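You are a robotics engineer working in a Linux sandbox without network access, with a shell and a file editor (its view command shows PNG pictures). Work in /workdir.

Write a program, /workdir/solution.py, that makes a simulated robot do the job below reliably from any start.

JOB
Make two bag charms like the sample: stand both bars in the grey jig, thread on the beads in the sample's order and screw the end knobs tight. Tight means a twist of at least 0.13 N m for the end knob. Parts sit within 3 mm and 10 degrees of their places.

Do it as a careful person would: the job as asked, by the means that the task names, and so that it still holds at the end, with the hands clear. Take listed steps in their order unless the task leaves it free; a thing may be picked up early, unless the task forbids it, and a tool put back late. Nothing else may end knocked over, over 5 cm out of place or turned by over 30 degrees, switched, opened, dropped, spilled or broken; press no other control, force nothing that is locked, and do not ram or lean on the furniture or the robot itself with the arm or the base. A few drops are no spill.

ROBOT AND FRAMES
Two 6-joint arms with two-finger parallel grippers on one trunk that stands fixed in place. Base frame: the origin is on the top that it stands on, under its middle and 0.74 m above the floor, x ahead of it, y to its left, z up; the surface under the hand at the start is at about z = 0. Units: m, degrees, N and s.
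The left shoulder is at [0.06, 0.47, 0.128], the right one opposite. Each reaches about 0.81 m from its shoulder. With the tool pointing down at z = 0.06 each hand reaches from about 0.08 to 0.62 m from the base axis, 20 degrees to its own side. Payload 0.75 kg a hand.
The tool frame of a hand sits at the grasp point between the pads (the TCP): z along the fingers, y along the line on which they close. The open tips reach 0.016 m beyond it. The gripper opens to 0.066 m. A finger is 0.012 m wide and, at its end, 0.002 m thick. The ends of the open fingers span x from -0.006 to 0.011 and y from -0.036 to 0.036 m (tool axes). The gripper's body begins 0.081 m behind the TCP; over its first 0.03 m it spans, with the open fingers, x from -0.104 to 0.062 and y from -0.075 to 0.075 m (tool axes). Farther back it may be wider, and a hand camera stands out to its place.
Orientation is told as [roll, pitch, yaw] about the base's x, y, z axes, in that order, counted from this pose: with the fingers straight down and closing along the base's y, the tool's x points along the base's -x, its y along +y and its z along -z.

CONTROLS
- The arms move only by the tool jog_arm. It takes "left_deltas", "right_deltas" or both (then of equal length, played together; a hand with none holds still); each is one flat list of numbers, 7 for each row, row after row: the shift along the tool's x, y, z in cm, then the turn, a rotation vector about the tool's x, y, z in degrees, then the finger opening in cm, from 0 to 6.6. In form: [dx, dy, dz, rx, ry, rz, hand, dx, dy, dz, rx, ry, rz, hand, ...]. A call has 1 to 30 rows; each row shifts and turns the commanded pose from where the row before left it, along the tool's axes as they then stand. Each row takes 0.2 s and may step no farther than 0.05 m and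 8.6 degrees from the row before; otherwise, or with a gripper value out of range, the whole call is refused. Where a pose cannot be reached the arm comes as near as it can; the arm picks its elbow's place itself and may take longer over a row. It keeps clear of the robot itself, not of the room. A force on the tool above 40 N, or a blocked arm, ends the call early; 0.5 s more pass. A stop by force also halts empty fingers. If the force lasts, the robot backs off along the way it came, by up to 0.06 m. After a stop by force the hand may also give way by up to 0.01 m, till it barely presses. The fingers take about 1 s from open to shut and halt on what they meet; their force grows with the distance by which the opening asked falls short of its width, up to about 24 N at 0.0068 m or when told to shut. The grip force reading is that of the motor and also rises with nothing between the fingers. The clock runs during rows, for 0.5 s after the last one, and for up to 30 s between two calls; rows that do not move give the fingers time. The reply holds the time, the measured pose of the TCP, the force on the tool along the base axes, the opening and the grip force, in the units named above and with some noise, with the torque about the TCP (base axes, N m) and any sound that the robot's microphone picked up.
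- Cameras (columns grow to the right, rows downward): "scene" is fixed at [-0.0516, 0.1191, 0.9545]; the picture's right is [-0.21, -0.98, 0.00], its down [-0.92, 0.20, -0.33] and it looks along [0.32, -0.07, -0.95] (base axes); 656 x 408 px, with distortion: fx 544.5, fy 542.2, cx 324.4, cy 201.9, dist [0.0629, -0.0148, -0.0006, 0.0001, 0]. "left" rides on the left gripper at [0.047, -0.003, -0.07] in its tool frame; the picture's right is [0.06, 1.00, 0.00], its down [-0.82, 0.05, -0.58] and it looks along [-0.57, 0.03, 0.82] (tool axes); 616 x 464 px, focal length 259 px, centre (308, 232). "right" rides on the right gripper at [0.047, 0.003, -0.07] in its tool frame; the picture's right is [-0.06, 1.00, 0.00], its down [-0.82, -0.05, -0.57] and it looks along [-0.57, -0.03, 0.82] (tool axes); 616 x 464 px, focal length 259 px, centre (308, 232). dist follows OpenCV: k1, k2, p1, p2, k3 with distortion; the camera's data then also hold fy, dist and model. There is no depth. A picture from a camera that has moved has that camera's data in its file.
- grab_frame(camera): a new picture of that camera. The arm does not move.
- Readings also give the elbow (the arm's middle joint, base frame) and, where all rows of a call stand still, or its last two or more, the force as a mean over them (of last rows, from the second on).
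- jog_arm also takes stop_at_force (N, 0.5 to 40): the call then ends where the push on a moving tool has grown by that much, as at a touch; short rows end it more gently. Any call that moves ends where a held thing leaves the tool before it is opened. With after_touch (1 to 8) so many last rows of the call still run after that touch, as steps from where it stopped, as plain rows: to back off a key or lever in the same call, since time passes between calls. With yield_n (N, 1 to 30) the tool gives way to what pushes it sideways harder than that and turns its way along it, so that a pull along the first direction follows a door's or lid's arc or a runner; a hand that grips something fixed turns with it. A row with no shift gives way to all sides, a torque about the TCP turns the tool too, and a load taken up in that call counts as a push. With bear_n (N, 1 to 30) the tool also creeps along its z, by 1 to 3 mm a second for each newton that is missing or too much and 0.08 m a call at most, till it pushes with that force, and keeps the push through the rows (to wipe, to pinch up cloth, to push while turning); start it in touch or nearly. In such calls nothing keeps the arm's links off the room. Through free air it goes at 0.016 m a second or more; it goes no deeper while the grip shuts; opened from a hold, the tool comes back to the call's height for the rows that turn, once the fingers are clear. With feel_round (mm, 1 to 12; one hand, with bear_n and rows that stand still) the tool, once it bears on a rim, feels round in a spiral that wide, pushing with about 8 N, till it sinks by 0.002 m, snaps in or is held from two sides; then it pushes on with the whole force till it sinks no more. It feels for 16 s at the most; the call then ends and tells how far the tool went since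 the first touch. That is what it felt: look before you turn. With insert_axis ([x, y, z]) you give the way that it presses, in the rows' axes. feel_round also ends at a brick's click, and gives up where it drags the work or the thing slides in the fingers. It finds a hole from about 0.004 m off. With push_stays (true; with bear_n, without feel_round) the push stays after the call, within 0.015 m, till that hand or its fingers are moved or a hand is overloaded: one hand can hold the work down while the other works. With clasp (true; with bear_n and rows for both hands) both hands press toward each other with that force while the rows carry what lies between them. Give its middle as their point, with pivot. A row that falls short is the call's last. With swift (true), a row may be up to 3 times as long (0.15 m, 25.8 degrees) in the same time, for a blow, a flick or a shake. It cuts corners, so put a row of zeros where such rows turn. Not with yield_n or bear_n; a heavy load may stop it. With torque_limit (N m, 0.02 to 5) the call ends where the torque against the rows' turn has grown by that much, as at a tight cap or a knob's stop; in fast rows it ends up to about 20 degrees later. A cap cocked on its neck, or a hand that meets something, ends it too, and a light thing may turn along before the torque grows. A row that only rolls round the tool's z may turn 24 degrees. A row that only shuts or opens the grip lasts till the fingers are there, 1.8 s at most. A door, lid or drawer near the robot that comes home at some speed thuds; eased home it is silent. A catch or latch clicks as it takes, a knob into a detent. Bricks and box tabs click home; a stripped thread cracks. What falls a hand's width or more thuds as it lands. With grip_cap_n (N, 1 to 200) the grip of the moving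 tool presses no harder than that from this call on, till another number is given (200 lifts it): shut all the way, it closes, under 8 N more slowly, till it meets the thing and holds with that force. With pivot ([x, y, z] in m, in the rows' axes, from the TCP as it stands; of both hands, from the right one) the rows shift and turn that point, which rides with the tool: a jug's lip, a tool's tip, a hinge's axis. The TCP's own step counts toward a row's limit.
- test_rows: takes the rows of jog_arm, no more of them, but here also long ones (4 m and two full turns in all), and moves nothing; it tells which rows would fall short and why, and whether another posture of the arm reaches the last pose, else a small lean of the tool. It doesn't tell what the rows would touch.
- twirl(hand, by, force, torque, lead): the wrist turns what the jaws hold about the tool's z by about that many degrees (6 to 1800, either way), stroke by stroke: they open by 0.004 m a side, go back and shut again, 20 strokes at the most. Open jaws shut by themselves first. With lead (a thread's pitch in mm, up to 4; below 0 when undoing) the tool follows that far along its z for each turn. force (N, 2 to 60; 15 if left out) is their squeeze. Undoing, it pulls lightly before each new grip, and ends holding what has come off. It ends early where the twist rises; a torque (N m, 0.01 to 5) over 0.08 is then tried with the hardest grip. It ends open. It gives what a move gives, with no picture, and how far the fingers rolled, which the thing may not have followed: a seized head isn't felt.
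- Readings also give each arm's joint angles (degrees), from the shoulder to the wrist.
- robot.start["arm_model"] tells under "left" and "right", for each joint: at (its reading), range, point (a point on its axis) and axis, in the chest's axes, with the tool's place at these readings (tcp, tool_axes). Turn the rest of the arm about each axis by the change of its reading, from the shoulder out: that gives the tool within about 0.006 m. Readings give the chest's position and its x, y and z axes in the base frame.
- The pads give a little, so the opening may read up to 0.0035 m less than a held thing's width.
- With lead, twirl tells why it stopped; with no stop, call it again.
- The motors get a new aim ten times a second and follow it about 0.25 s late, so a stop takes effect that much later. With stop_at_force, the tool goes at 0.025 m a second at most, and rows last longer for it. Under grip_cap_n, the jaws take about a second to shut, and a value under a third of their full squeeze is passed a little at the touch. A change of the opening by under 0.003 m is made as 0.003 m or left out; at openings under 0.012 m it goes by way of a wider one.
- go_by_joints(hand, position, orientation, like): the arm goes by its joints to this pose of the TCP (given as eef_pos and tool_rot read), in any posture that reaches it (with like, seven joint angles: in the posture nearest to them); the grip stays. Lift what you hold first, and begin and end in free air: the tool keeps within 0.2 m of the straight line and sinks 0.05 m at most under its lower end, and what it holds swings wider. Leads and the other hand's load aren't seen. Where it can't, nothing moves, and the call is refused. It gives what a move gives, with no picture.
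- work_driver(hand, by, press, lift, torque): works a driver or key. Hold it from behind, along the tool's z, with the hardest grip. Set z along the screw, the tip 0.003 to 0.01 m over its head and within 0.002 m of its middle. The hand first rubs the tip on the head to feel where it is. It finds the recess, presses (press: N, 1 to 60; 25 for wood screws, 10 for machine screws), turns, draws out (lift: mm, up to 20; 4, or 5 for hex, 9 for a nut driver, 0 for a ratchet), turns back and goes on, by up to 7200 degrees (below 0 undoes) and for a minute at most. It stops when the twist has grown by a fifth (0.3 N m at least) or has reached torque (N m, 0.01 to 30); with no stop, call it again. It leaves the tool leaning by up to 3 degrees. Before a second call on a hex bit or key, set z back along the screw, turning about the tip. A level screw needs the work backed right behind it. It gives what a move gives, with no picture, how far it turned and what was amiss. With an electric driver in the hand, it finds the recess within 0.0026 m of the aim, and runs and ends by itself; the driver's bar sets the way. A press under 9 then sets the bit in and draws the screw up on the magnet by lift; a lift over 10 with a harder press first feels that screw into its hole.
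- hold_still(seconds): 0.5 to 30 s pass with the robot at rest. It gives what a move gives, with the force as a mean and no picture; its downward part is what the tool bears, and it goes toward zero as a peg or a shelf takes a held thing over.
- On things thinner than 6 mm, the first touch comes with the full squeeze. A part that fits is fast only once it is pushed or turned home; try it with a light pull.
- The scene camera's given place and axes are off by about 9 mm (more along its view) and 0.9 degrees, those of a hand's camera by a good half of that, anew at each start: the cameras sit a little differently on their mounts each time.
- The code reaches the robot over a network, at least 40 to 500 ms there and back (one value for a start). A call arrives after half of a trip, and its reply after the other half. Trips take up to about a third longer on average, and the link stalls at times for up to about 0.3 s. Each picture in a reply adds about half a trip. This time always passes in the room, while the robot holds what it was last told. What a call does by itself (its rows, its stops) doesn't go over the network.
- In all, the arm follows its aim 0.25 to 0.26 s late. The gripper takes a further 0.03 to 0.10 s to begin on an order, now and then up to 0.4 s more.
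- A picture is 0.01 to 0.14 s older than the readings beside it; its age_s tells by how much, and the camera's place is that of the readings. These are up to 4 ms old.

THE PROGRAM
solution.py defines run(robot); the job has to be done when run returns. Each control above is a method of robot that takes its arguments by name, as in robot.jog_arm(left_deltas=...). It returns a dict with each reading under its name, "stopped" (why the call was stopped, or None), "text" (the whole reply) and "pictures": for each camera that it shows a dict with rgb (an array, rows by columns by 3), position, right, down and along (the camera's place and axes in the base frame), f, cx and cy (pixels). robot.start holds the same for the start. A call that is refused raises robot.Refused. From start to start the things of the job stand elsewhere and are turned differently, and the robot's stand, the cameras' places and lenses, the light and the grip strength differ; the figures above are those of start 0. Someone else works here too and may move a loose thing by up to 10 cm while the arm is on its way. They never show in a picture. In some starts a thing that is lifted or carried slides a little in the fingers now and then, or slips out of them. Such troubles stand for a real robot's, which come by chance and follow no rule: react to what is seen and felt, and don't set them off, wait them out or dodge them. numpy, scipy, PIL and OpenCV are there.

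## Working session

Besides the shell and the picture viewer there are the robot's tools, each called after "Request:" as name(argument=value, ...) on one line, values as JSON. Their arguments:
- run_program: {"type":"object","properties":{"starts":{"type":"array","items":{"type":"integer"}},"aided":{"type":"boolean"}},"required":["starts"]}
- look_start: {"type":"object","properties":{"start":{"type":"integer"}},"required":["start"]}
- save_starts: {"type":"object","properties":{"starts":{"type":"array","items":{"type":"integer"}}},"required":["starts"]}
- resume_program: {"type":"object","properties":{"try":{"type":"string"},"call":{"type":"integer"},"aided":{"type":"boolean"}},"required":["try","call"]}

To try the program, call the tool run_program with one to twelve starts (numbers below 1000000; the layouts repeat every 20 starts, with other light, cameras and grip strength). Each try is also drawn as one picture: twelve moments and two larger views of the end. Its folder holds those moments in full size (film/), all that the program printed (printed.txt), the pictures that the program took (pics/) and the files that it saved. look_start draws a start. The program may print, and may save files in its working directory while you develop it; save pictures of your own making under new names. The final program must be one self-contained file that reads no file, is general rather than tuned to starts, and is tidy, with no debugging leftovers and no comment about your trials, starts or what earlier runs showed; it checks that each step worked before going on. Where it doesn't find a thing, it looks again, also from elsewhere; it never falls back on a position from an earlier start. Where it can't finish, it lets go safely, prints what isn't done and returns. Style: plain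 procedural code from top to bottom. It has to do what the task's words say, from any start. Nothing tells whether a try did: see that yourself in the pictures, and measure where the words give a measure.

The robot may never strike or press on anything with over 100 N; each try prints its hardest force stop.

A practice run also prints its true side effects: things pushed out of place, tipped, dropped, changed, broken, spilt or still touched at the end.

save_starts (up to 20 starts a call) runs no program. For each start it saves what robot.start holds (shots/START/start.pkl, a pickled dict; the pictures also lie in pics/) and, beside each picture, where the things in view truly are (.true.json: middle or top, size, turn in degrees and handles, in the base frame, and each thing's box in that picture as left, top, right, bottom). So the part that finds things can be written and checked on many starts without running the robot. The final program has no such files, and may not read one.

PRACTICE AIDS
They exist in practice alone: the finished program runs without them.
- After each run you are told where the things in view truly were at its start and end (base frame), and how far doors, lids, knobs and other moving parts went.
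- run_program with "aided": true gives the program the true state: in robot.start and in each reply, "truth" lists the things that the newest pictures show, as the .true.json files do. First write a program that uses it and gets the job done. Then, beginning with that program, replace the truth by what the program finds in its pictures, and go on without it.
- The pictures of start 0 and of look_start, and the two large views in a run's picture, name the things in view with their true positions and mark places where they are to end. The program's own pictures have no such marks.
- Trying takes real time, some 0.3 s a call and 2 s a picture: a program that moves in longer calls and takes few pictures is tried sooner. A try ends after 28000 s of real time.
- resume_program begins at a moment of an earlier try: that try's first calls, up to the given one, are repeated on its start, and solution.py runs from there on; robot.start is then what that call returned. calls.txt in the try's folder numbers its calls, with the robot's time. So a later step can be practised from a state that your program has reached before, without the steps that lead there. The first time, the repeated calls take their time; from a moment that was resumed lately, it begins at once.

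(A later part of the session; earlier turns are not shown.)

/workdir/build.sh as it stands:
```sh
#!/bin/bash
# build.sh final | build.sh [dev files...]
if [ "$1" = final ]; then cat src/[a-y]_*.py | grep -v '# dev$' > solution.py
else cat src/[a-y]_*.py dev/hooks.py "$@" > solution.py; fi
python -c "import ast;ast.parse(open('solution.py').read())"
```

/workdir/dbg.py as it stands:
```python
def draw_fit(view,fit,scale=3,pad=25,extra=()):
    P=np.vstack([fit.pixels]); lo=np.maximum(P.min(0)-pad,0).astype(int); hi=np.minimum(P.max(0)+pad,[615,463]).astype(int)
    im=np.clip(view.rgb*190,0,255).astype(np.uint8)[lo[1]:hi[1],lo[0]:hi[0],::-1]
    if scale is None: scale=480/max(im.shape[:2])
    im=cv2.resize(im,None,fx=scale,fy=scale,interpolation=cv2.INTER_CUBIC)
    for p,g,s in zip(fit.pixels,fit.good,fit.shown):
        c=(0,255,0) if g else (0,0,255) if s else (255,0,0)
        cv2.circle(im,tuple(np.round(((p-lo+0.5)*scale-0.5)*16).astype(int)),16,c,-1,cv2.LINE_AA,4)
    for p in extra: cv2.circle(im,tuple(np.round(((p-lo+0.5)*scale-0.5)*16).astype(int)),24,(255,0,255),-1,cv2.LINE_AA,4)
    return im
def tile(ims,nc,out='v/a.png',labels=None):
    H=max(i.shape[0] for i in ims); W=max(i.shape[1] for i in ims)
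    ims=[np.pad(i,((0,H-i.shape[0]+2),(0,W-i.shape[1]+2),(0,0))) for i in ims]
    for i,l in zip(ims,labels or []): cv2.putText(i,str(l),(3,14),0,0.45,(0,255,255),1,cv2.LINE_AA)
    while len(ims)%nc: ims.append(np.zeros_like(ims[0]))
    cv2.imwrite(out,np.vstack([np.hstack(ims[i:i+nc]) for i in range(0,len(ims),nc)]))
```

```bash
cd /workdir && grep -h "KNOB on" runs/049_*/log.txt runs/039_*/log.txt | awk '{print $7}' | sort -n | tr '\n' ' '; echo; grep -n "KNOB on\|TROUBLE\|heard\|stopped.*force\|MISSED\|DROPP" runs/049_start54/log.txt | cut -c1-150 | head -30; cat off.py
```

```text
0.23 0.28 0.33 0.35 0.40 0.42 0.45 0.45 0.47 0.47 0.50 0.53 0.53 0.53 0.53 0.55 0.57 0.57 0.60 0.60 0.62 0.62 0.62 0.62 0.62 0.65 0.65 0.68 0.68 0.68 0.68 0.68 0.68 0.68 0.68 0.68 0.68 0.70 0.70 0.70 0.70 0.70 0.70 0.70 0.70 0.70 0.72 0.72 0.72 0.72 0.72 0.72 0.75 0.75 0.75 0.75 0.75 0.75 0.75 0.75 0.75 0.78 0.78 0.78 0.78 0.78 0.78 0.78 0.78 0.80 0.80 0.80 0.82 0.82 0.82 0.82 0.85 0.90 0.93 
315:[429 519s v104] KNOB on bar 0.55 c1.00 s0.83 [ 0.72 -0.47 -0.07]
349:[533 682s v105] KNOB on bar 0.28 c0.00 s0.33 [-5.21 -5.74 -0.  ]
350:[533 682s v105] TROUBLE screw_knob a knob is not to be seen on its bar [197.82 -54.77 153.22]
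352:[538 687s v106] KNOB on bar 0.23 c0.00 s0.33 [-5.87 -5.96  0.01]
353:[538 687s v106] TROUBLE screw_knob a knob has not stayed on its bar [196.92 -54.56 149.18]
376:[566 725s v112] KNOB on bar 0.35 c0.06 s0.38 [-1.49 -6.13 -0.02]
377:[566 725s v112] TROUBLE screw_knob a knob has not stayed on its bar [197.91 -55.48 153.89]
384:   [call 578 stopped: stopped in row 1 (right hand): the force on the tool passed its limit at 44 N (the readings are from after the stop); the co
394:   [call 584 stopped: stopped in row 1 (right hand): the force on the tool passed its limit at 41 N (the readings are from after the stop); the co
421:   [call 613 heard: thud]
423:[616 783s v128] KNOB on bar 0.33 c0.20 s0.61 [ 3.69  5.61 -0.05]
424:[616 783s v128] TROUBLE screw_knob a knob has not stayed on its bar [198.21 -53.48 152.61]
475:[723 939s v175] TROUBLE screw_knob a knob part cannot be picked up [250.02  22.13  65.62]
491:   [call 747 stopped: stopped in row 1 (right hand): the force on the tool passed its limit at 40 N (the readings are from after the stop); the co
511:[799 1049s v210] TROUBLE screw_knob a knob part cannot be picked up [246.33  -7.83  61.92]
import pickle,glob,time,sys,json
exec(''.join(l for f in sorted(glob.glob('src/[a-y]_*.py')) for l in open(f) if not l.rstrip().endswith('# dev')))
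exec(open('dbg.py').read())
np.set_printoptions(suppress=True,precision=2,linewidth=200)
def raw(run):
    run=glob.glob('runs/'+run+'*')[0] if not run.startswith('runs/') else run
    out=[]
    with open(run+'/views.pk','rb') as f:
        while True:
            try: out.append(pickle.load(f))
            except EOFError: return out
def load(run,idx=None,tag=None,uncal=False):
    R=raw(run); last={r['arm']['name']:r['arm'] for r in R}; V={}
    for k,r in enumerate(R):
        if idx is not None and k not in idx: continue
        if tag is not None and tag not in r['tag']: continue
        a=dict(r['arm']); 
        if not a['offsets'].any() and not uncal:
            for key in('offsets','mount','base'): a[key]=last[a['name']][key]
        a['whites']=list(a['whites'][:-1] if len(a['whites'])<12 else a['whites'])
        arm=SimpleNamespace(**a,room={}); p=dict(r['picture']); p['rgb']=cv2.imdecode(p['png'],1)
        v=make_view(arm,p); v.tag=r['tag']; v.index=k; v.call=r['call']; v.truth=r['truth']; v.raw=p['rgb']; v.t=r['t']; v.job=SimpleNamespace(**r['job']) if r.get('job') else None; V[k]=v
    return V
def bgr(v): return np.ascontiguousarray(v.raw[:,:,::-1])
def shown(v): return np.clip(v.rgb*190,0,255).astype(np.uint8)[:,:,::-1].copy()
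def crop(v,c,half,scale,im=None,pts=(),col=(0,255,0)):
    im=bgr(v) if im is None else im; hx,hy=(half,half) if np.isscalar(half) else half
    x0,y0=int(np.clip(c[0]-hx,0,616-2*hx)),int(np.clip(c[1]-hy,0,464-2*hy))
    o=cv2.resize(im[y0:y0+2*hy,x0:x0+2*hx],None,fx=scale,fy=scale,interpolation=cv2.INTER_CUBIC)
    if o.ndim==2: o=cv2.cvtColor(o,cv2.COLOR_GRAY2BGR)
    for k,p in enumerate(pts): cv2.circle(o,tuple(np.round(((np.array(p)-[x0,y0]+0.5)*scale-0.5)*16).astype(int)),16,col if isinstance(col,tuple) else col[k],-1,cv2.LINE_AA,4)
    return o
if __name__=='__main__':
    run=sys.argv[1]
    if len(sys.argv)==2:
        for k,r in enumerate(raw(run)): print(k,r['call'],r['arm']['name'],r['tag'])
    else:
        nc=int(sys.argv[2]); sc=float(sys.argv[3]); idx=[]
        for a in sys.argv[4:]: idx+=list(range(int(a.split('-')[0]),int(a.split('-')[-1])+1))
        V=load(run,idx); tile([cv2.resize(bgr(V[k]),None,fx=sc,fy=sc,interpolation=cv2.INTER_AREA) for k in idx if k in V],nc,labels=['%d c%d %s'%(k,V[k].call,V[k].tag[-30:]) for k in idx if k in V])
def tri(obs):
    A=np.zeros((3,3));b=np.zeros(3)
    for v,p in obs:
        d=sight_lines(v,np.array(p,float)); M=np.eye(3)-np.outer(d,d); A+=M; b+=M@v.camera[:3,3]
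    return np.linalg.solve(A,b)
```

```bash
cd /workdir && grep -n -B14 -A12 "slot is out of reach" runs/049_start51/log.txt | cut -c1-170; grep -n -B3 "NOT PICKED" runs/049_start56/log.txt | cut -c1-150
```

```text
4-[56 96s v26] left dq [ 0.58 -0.   -0.16 -2.65 -0.72  0.22] cam [ 3.31  0.59 -5.7 ] [-0.49  0.26  0.12] base [-4.76  0.29 -0.44] [0.08 0.15 0.24]
5-[58 102s v27] knob(364,56,8) white(316,223,9) blue(323,266,11) teal(331,309,11) pink(270,231,12) purple(338,352,11) white(278,274,9) yellow(225,239,9) red(285,317,12) b
6-[61 111s v28] holder 0.97 [-0.24 -0.01 -1.07  0.01  0.06  0.15] True
7-[63 112s v29] holder 0.97 [-0.27 -0.28  0.74  0.01  0.07 -0.1 ] True
8-[65 114s v29] bar grasp miss out/side/up [-0.64 -0.7  -0.68] rot [ 0.1 -0.   0.2] Fz 3.7 w 23.7
9-[71 119s v30]   tip 0.50 [-0.33 -0.5   0.21]
10-[71 119s v30]   jig 0.78 n58 [-0.74 -0.6   0.54 -0.    0.01  0.18]
11-[74 121s v31]   jig 0.79 n52 [-0.06  0.26 -0.32  0.   -0.04 -0.09]
12-[79 125s v31]  in miss out/side/up [ 0.66  0.65 -1.17] rot [ 0.  -0.1  0. ] Fz 2.9 w 2.4
13-[81 127s v31] bar in miss out/side/up [ 0.3   0.25 -0.08] rot [ 0.1 -0.1 -0.1] Fz 3.0 w 2.4
14-[86 130s v32]   jig 0.89 n96 [ 0.26 -0.01  0.23  0.    0.1   0.06]
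15-[88 133s v33] holder 0.98 [-0.47  0.29 -0.42  0.01 -0.09  0.3 ] True
16-[90 134s v34] holder 0.93 [ 0.12 -0.04  0.24  0.03 -0.1  -0.  ] True
17-[92 136s v34] bar grasp miss out/side/up [-0.09 -0.55  0.19] rot [ 0.2 -0.1  0.1] Fz 5.5 w 24.3
18:[96 139s v34] TROUBLE move_bar the jig's slot is out of reach [ 232.03 -132.32  111.06]
19-[106 148s v35] holder 0.99 [-0.01  0.28 -0.86  0.01  0.05 -0.26] True
20-[108 149s v36] holder 0.98 [-0.16 -0.31  0.64  0.01  0.05 -0.12] False
21-[110 150s v36] bar grasp miss out/side/up [ 0.63  0.71 -0.53] rot [ 0.1 -0.  -0.1] Fz 3.5 w 23.7
22-[111 151s v36] TROUBLE move_bar the fingers have not closed on a bar [216.88 -85.97  61.04]
23-[115 155s v37] holder 0.99 [ 0.19  0.32  0.13  0.01 -0.1   0.21] True
24-[117 156s v38] holder 1.00 [-0.1  -0.23  0.47  0.02 -0.04  0.06] True
25-[119 158s v38] bar grasp miss out/side/up [ 0.16 -0.54 -0.96] rot [ 0.1 -0.3 -0. ] Fz 5.1 w 24.0
26-[120 159s v38] TROUBLE move_bar the fingers have not closed on a bar [ 231.66 -133.2    60.43]
27-[124 163s v39] holder 0.98 [ 0.06  0.12 -0.5   0.01 -0.08 -0.06] True
28-[126 164s v40] holder 0.92 [-0.04 -0.1   0.05  0.03 -0.02 -0.  ] True
29-[128 166s v40] bar grasp miss out/side/up [-0.91 -0.24  0.23] rot [0.  0.  0.2] Fz 3.7 w 24.0
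30-[129 167s v40] TROUBLE move_bar the fingers have not closed on a bar [ 231.64 -135.03   62.19]
374-[568 769s v107]   chose cost 0.00 room 31 {'yaw': -47, 'lean': 0}
375-[568 769s v107]   chose cost 0.00 room 20 {'yaw': -65, 'lean': 0}
376-[570 776s v108]    knob fit 0.20 c0.06 s0.41 [-4.23 11.78  0.31] 
377:[570 776s v108] NOT PICKED knob
378-[572 779s v109]   chose cost 1.05 room 55 {'yaw': -53, 'lean': 12}
379-[572 779s v109]   chose cost 2.27 room 13 {'yaw': 74, 'lean': -24}
380-[574 783s v110]    knob fit 0.17 c0.95 s0.51 [-0.76 -5.88  0.24] 
381:[574 783s v110] NOT PICKED knob
--
383-[576 786s v111]   chose cost 1.05 room 37 {'yaw': -53, 'lean': 12}
384-[576 786s v111]   chose cost 2.27 room 13 {'yaw': 74, 'lean': -24}
385-[578 789s v112]    knob fit 0.17 c0.94 s0.51 [ 2.92 -5.84 -0.  ] 
386:[578 789s v112] NOT PICKED knob
--
388-[580 792s v113]   chose cost 1.05 room 37 {'yaw': -53, 'lean': 12}
389-[580 792s v113]   chose cost 2.27 room 13 {'yaw': 74, 'lean': -24}
390-[582 795s v114]    knob fit 0.23 c0.96 s0.52 [ 0.62 -7.52  0.05] 
391:[582 795s v114] NOT PICKED knob
--
393-[584 797s v115]   chose cost 1.05 room 37 {'yaw': -53, 'lean': 12}
394-[584 797s v115]   chose cost 2.27 room 13 {'yaw': 74, 'lean': -24}
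395-[586 800s v116]    knob fit 0.25 c0.94 s0.51 [ 1.29 -6.25 -0.14] 
396:[586 800s v116] NOT PICKED knob
--
398-[588 803s v117]   chose cost 1.05 room 37 {'yaw': -53, 'lean': 12}
399-[588 803s v117]   chose cost 2.27 room 13 {'yaw': 74, 'lean': -24}
400-[590 806s v118]    knob fit 0.12 c0.95 s0.50 [ 1.03 -6.37 -0.49] 
401:[590 806s v118] NOT PICKED knob
--
408-[596 814s v120]       dz 3.9 size dz -1.4
409-[596 814s v120]  grasp miss out/side/up [1.17 1.13 9.38] rot [ 0.1  0.1 -0.2] Fz 7.8 w 26.9
410-[599 816s v121]    knob fit 0.25 c1.00 s0.58 [ 0.13 -1.24 -0.71] 
411:[600 818s v121] NOT PICKED knob
412-[602 820s v122]   chose cost 2.17 room 16 {'yaw': -43, 'lean': 24}
413-[602 820s v122]   chose cost 2.27 room 13 {'yaw': 74, 'lean': -24}
414-[604 824s v123]    knob fit 0.57 c0.00 s0.72 [-0.14 -7.91  0.69] 
415:[604 824s v123] NOT PICKED knob
```

```bash
cd /workdir && python off.py 049_start54 3 0.7 104 105 106 && cp v/a.png v/b.png && python off.py 049_start56 3 0.7 108 109 110 119 120 121 && cp v/a.png v/c.png; sed -n 330,349p runs/049_start54/log.txt | cut -c1-140
```

```text
[477 605s v104]  regrip miss out/side/up [-0.58  0.94 -0.5 ] rot [ 0.2 -0.1 -0. ] Fz -0.1 w 26.9
[480 611s v104]    stroke 219.3 of 220 Tz 0.04 w 13.9  
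[483 616s v104]  regrip miss out/side/up [ 0.21  0.93 -0.37] rot [0.1 0.1 0. ] Fz -0.8 w 26.9
[486 623s v104]    stroke 219.4 of 220 Tz 0.08 w 13.9  
[490 629s v104]  regrip miss out/side/up [ 0.79  0.03 -0.34] rot [ 0.   0.1 -0.5] Fz -1.6 w 26.9
   [call 493 stopped: stopped in row 15 (right hand): the torque grew by the amount asked; the commanded pose is now the measured one]
[493 637s v104]    stroke 211.3 of 220 Tz 0.01 w 13.9 STOP 
[496 641s v104]  regrip miss out/side/up [ 0.35 -0.15 -1.58] rot [0.2 0.1 0. ] Fz 0.2 w 26.9
[499 645s v104]    stroke 48.3 of 50 Tz 0.21 w 13.9  
[505 651s v104]  regrip miss out/side/up [-1.04  0.02 -0.86] rot [-0.2  0.2  0.2] Fz -5.4 w 26.9
[508 654s v104]    stroke 48.7 of 50 Tz 0.25 w 13.9  
[511 658s v104]  regrip miss out/side/up [ 0.44  0.65 -1.58] rot [0.1 0.  0. ] Fz 0.8 w 26.9
[514 661s v104]    stroke 48.5 of 50 Tz 0.17 w 13.9  
[518 666s v104]  regrip miss out/side/up [-0.29 -0.47 -0.08] rot [-0.   0.  -0.1] Fz -6.6 w 26.7
[521 669s v104]    stroke 48.2 of 50 Tz 0.14 w 14.1  
[525 674s v104]  regrip miss out/side/up [-0.8   0.38 -0.86] rot [-0.   0.3 -0.5] Fz -2.1 w 26.9
[528 677s v104]    stroke 48.6 of 50 Tz 0.16 w 13.7  
[530 679s v104] TIGHTENED turned 2428 [21, 25, 17, 14, 16]
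[533 682s v105]   jig 0.84 n96 [-0.37  0.14  0.38  0.1  -0.07 -0.02]
[533 682s v105] KNOB on bar 0.28 c0.00 s0.33 [-5.21 -5.74 -0.  ]
```

View /workdir/v/b.png

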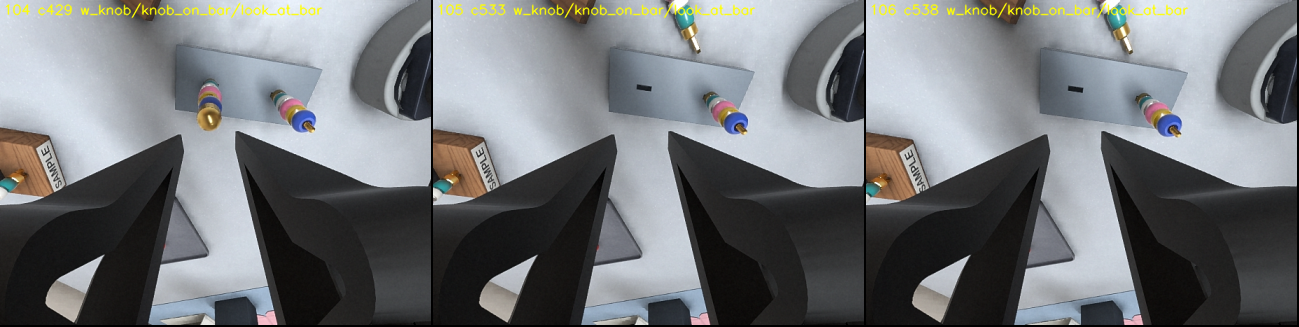

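View /workdir/v/c.png

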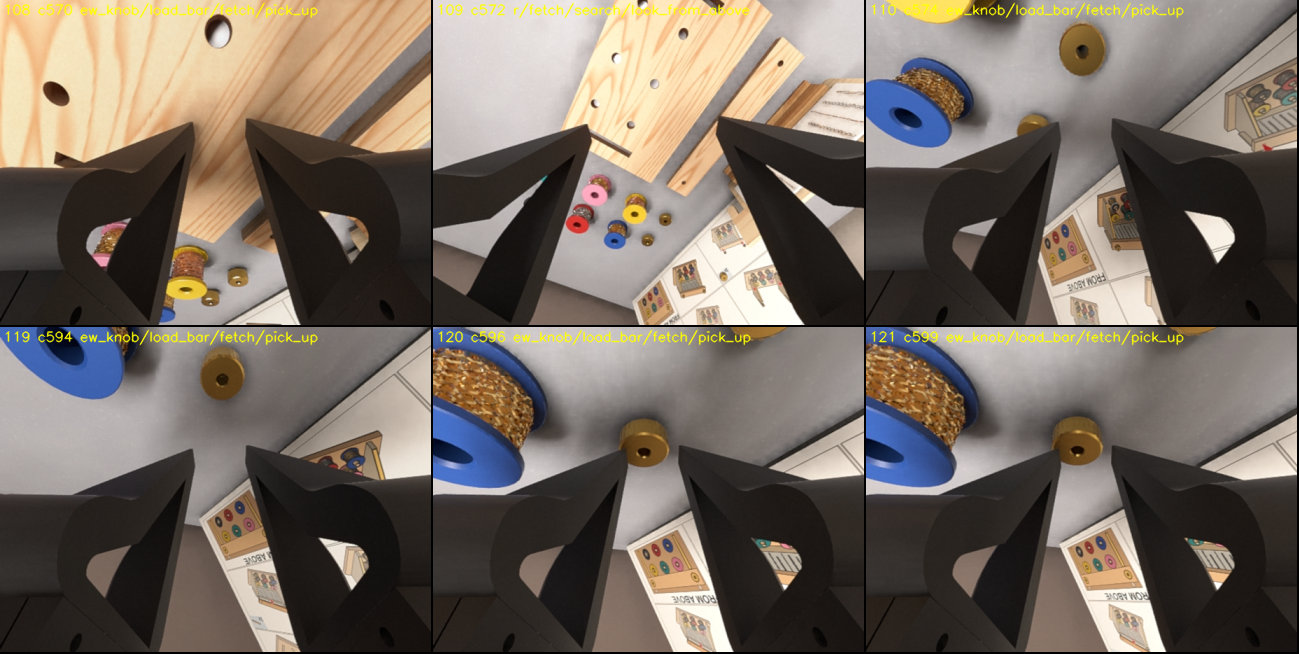

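```bash
cd /workdir && sed -n 521,534p runs/049_start54/calls.txt | tr '\n' ';'; echo; grep -n "wood\|knob(" runs/049_start56/log.txt | cut -c1-420; sed -n 415,440p runs/049_start56/log.txt | cut -c1-130; cat > dev/e15.py <<'E'
def run(robot):
    print({k: v for k, v in robot.start.items() if k.startswith('right_') and 'joint' not in k}, robot.start['stopped'])
    for n in range(2):
        r = robot.grab_frame(camera='scene')
        print([(t['name'], t['centre'], t['tilt'], t['yaw']) for t in r['truth'] if t['name'] in ('charm bar', 'end knob')], r['right_grip_width'])
        robot.hold_still(seconds=1)
E
./build.sh dev/e15.py
```

```text
521 669.0 s jog_arm;522 670.0 s jog_arm;523 671.1 s jog_arm;524 672.4 s jog_arm;525 673.5 s jog_arm;526 674.9 s jog_arm;527 675.8 s jog_arm;528 676.9 s jog_arm;529 677.9 s jog_arm;530 679.0 s jog_arm;531 680.1 s jog_arm;532 682.0 s jog_arm;533 682.3 s grab_frame;534 683.9 s jog_arm;
2:[33 60s v15] wood 428 knob(242,-161,8) knob(244,-291,8) knob(258,-753,8) knob(257,-681,8) knob(194,-753,8) white(197,83,9) purple(265,189,11) teal(243,153,11) blue(220,115,11) teal(226,214,11) red(203,176,12) white(181,140,9) pink(157,102,12) yellow(186,237,9) pink(163,200,12) yellow(118,127,9) blue(140,164,11)
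5:[60 116s v28] white(197,76,9) blue(219,114,11) pink(158,102,12) teal(243,150,11) white(180,138,9) purple(266,188,11) yellow(118,126,9) red(203,175,12) blue(141,163,11) teal(226,212,11) pink(164,199,12) yellow(187,236,9) knob(242,-161,8) knob(244,-291,8) knob(258,-753,8) knob(257,-681,8) knob(194,-753,8)
[604 824s v123] NOT PICKED knob
[606 826s v124]   chose cost 2.27 room 13 {'yaw': 74, 'lean': -24}
[608 833s v125]    knob fit 0.85 c1.00 s0.79 [-0.24 -0.73 -1.88] 
[608 833s v125]       dz -0.0 size dz -1.9
[610 835s v126]    knob fit 0.68 c1.00 s0.77 [-0.32 -0.27 -0.42] 
[610 835s v126]       dz -0.7 size dz -0.4
[610 835s v126]  grasp miss out/side/up [-4.66 -0.98 11.12] rot [-0.3  1.2 -0.1] Fz 5.1 w 26.7
[613 838s v127]    knob fit 0.65 c1.00 s0.78 [ 0.22  0.63 -1.86] 
[613 838s v127]       dz -0.2 size dz -2.5
[613 838s v127]  grasp miss out/side/up [ 0.44 -0.67 -0.  ] rot [ 0.2 -0.1  0. ] Fz -3.5 w 26.7
[616 841s v128]   held 0.88 c1.00 s0.82 w 13.7 [ 0.84  0.   13.36] [-0.39  0.04 -0.03] fit [-0.15  0.02 -3.58 -0.48] 
[619 846s v129]   jig 0.70 n59 [ 0.04  0.31 -0.27  0.04 -0.01  0.1 ]
[619 846s v129]   held 0.93 c1.00 s0.81 w 13.7 [ 1.18  0.04 13.54] [ 0.18 -0.07  0.01] fit [ 0.43 -0.09 -3.52  0.17] 
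[619 846s v129]   tip 0.26 [4.2 2.  0. ]
[619 846s v129]   AIM [0.00131, 0.00276, 0.03732] yaw 73
[620 847s v129]  at 19.0 miss out/side/up [ 0.35 -0.31  1.49] rot [-0.3 -0.4 -0.1] Fz 3.3 w 13.7
[621 848s v129]  at 12.0 miss out/side/up [-1.66 -1.56 -1.14] rot [0.1 0.2 0.1] Fz 4.8 w 13.7
[622 850s v129]  at 8.0 miss out/side/up [ 0.37 -0.    1.89] rot [-0.2 -0.2  0.1] Fz -3.0 w 13.7
[623 851s v129]  at 5.0 miss out/side/up [ 0.75 -0.47  0.65] rot [ 0.3 -0.3 -0. ] Fz 5.0 w 13.7
[624 852s v129]  at 2.5 miss out/side/up [0.02 0.68 0.19] rot [-0.1 -0.1 -0.1] Fz 3.9 w 13.7
[625 853s v129]  at 0.0 miss out/side/up [0.04 0.7  0.69] rot [-0.1  0.  -0.1] Fz 1.8 w 13.7
[626 854s v129]  at -2.5 miss out/side/up [ 0.1  -0.22  2.86] rot [ 0.2  0.1 -0. ] Fz 2.5 w 13.7
[627 855s v129]  at -5.0 miss out/side/up [1.04 0.32 0.69] rot [-0.1 -0.3 -0.1] Fz 6.2 w 13.7
[628 856s v129]  at -8.0 miss out/side/up [0.97 0.2  3.57] rot [-0.1 -0.6 -0. ] Fz 9.7 w 13.7
[633 861s v130]   jig 0.80 n71 [ 0.17 -0.24 -0.24 -0.01 -0.03  0.02]
[633 861s v130] KNOB on bar 0.72 c1.00 s0.81 [-0.29 -0.29 -0.12]
```

Request:
resume_program(try="049_start54", call=530, aided=true)

```text
start 54: the program crashed; ended at 679 s after 1 calls; force stops 0; side effects: bc knob0 is still touched; picture: runs/050_start54/film.png
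truly, at the start (base frame, m): beading jig middle [0.168, -0.04, 0.012], turned -30.0 degrees; charm bar middle [0.224, -0.158, 0.055], turned -57.0 degrees; teal bead middle [0.46, 0.189, 0.011], turned 85.0 degrees; white bead middle [0.452, 0.104, 0.009], turned 85.0 degrees; pink bead middle [0.368, 0.198, 0.012], turned 85.0 degrees; yellow bead middle [0.36, 0.112, 0.009], turned 85.0 degrees; blue bead middle [0.364, 0.155, 0.011], turned 85.0 degrees; charm bar middle [0.251, -0.2, 0.055], turned -57.0 degrees; teal bead middle [0.418, 0.236, 0.011], turned 85.0 degrees; white bead middle [0.41, 0.151, 0.009], turned 85.0 degrees; pink bead middle [0.406, 0.108, 0.012], turned 85.0 degrees; yellow bead middle [0.372, 0.24, 0.009], turned 85.0 degrees; blue bead middle [0.456, 0.146, 0.011], turned 85.0 degrees; end knob middle [0.383, -0.103, 0.008], turned 164.0 degrees; end knob middle [0.306, -0.315, 0.008], turned 171.0 degrees; sample charm middle [0.469, -0.054, 0.075], turned -124.0 degrees
truly, at the end (base frame, m): beading jig middle [0.168, -0.04, 0.012], turned -30.0 degrees; charm bar middle [0.196, -0.055, 0.057], turned -30.0 degrees; teal bead middle [0.138, -0.022, 0.04], turned 56.0 degrees; white bead middle [0.197, -0.056, 0.053], turned 52.0 degrees; pink bead middle [0.196, -0.054, 0.066], turned 73.0 degrees; yellow bead middle [0.138, -0.022, 0.078], turned 81.0 degrees; blue bead middle [0.138, -0.022, 0.089], turned 49.0 degrees; charm bar middle [0.138, -0.022, 0.057], turned 150.0 degrees; teal bead middle [0.197, -0.056, 0.041], turned 95.0 degrees; white bead middle [0.138, -0.022, 0.052], turned 76.0 degrees; pink bead middle [0.138, -0.022, 0.065], turned 48.0 degrees; yellow bead middle [0.195, -0.054, 0.078], turned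 48.0 degrees; blue bead middle [0.194, -0.053, 0.09], turned 57.0 degrees; end knob middle [0.194, -0.053, 0.104], turned 80.0 degrees; end knob middle [0.306, -0.315, 0.008], turned 171.0 degrees; bar holder middle [0.238, -0.18, 0.011], turned -58.0 degrees
{'right_eef_pos': [0.1974, -0.0534, 0.1119], 'right_tool_rot': [0.5, -0.8, 46.4], 'right_force': [1.0, 0.0, -1.3], 'right_mean force': [-0.15, -0.08, -0.32], 'right_torque': [0.1, -0.06, -0.02], 'right_grip_width': 0.0267, 'right_grip_force': 0.0, 'right_elbow': [0.1059, -0.33, 0.3959]} None
Traceback (most recent call last):
  File "solution.py", line 1801, in run
    print([(t['name'], t['centre'], t['tilt'], t['yaw']) for t in r['truth'] if t['name'] in ('charm bar', 'end knob')], r['right_grip_width'])
                                                                                                                         ~^^^^^^^^^^^^^^^^^^^^
KeyError: 'right_grip_width'
```

```bash
cd /workdir && cat > dev/e15.py <<'E'
def run(robot):
    print({k: v for k, v in robot.start.items() if k.startswith('right_') and 'joint' not in k}, robot.start['stopped'])
    r = robot.grab_frame(camera='right'); cv2.imwrite('r.png', r['pictures']['right']['rgb'][:, :, ::-1])
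    print([(t['name'], t['centre'], t['tilt'], t['yaw']) for t in r['truth'] if t['name'] in ('charm bar', 'end knob')])
E
./build.sh dev/e15.py
```

```text
(no output)
```

Request:
resume_program(try="049_start54", call=531, aided=true)

```text
start 54: the program ran to its end; ended at 681 s after 1 calls; force stops 0; side effects: none; picture: runs/051_start54/film.png
truly, at the start (base frame, m): beading jig middle [0.168, -0.04, 0.012], turned -30.0 degrees; charm bar middle [0.224, -0.158, 0.055], turned -57.0 degrees; teal bead middle [0.46, 0.189, 0.011], turned 85.0 degrees; white bead middle [0.452, 0.104, 0.009], turned 85.0 degrees; pink bead middle [0.368, 0.198, 0.012], turned 85.0 degrees; yellow bead middle [0.36, 0.112, 0.009], turned 85.0 degrees; blue bead middle [0.364, 0.155, 0.011], turned 85.0 degrees; charm bar middle [0.251, -0.2, 0.055], turned -57.0 degrees; teal bead middle [0.418, 0.236, 0.011], turned 85.0 degrees; white bead middle [0.41, 0.151, 0.009], turned 85.0 degrees; pink bead middle [0.406, 0.108, 0.012], turned 85.0 degrees; yellow bead middle [0.372, 0.24, 0.009], turned 85.0 degrees; blue bead middle [0.456, 0.146, 0.011], turned 85.0 degrees; end knob middle [0.383, -0.103, 0.008], turned 164.0 degrees; end knob middle [0.306, -0.315, 0.008], turned 171.0 degrees; sample charm middle [0.469, -0.054, 0.075], turned -124.0 degrees
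truly, at the end (base frame, m): beading jig middle [0.168, -0.04, 0.012], turned -30.0 degrees; charm bar middle [0.177, -0.107, 0.022], turned -76.0 degrees; teal bead middle [0.138, -0.022, 0.04], turned 56.0 degrees; white bead middle [0.177, -0.103, 0.024], turned -176.0 degrees; pink bead middle [0.177, -0.115, 0.02], turned 177.0 degrees; yellow bead middle [0.138, -0.022, 0.078], turned 81.0 degrees; blue bead middle [0.138, -0.022, 0.089], turned 49.0 degrees; charm bar middle [0.138, -0.022, 0.057], turned 150.0 degrees; teal bead middle [0.177, -0.091, 0.028], turned 169.0 degrees; white bead middle [0.138, -0.022, 0.052], turned 76.0 degrees; pink bead middle [0.138, -0.022, 0.065], turned 48.0 degrees; yellow bead middle [0.178, -0.127, 0.016], turned -175.0 degrees; blue bead middle [0.178, -0.138, 0.012], turned -178.0 degrees; end knob middle [0.177, -0.152, 0.008], turned 175.0 degrees; end knob middle [0.306, -0.315, 0.008], turned 171.0 degrees; bar holder middle [0.238, -0.18, 0.011], turned -58.0 degrees
{'right_eef_pos': [0.1973, -0.0535, 0.1454], 'right_tool_rot': [0.2, -0.3, 46.4], 'right_force': [1.4, 2.0, -6.0], 'right_torque': [0.25, 0.04, -0.03], 'right_grip_width': 0.0267, 'right_grip_force': 0.1, 'right_elbow': [0.105, -0.3349, 0.399]} None
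[('charm bar', [0.193, -0.102, 0.034], 85, 1.0), ('charm bar', [0.138, -0.022, 0.057], 0, 150.0), ('end knob', [0.195, -0.149, 0.038], 85, 69.0), ('end knob', [0.306, -0.315, 0.008], 0, 171.0)]
```

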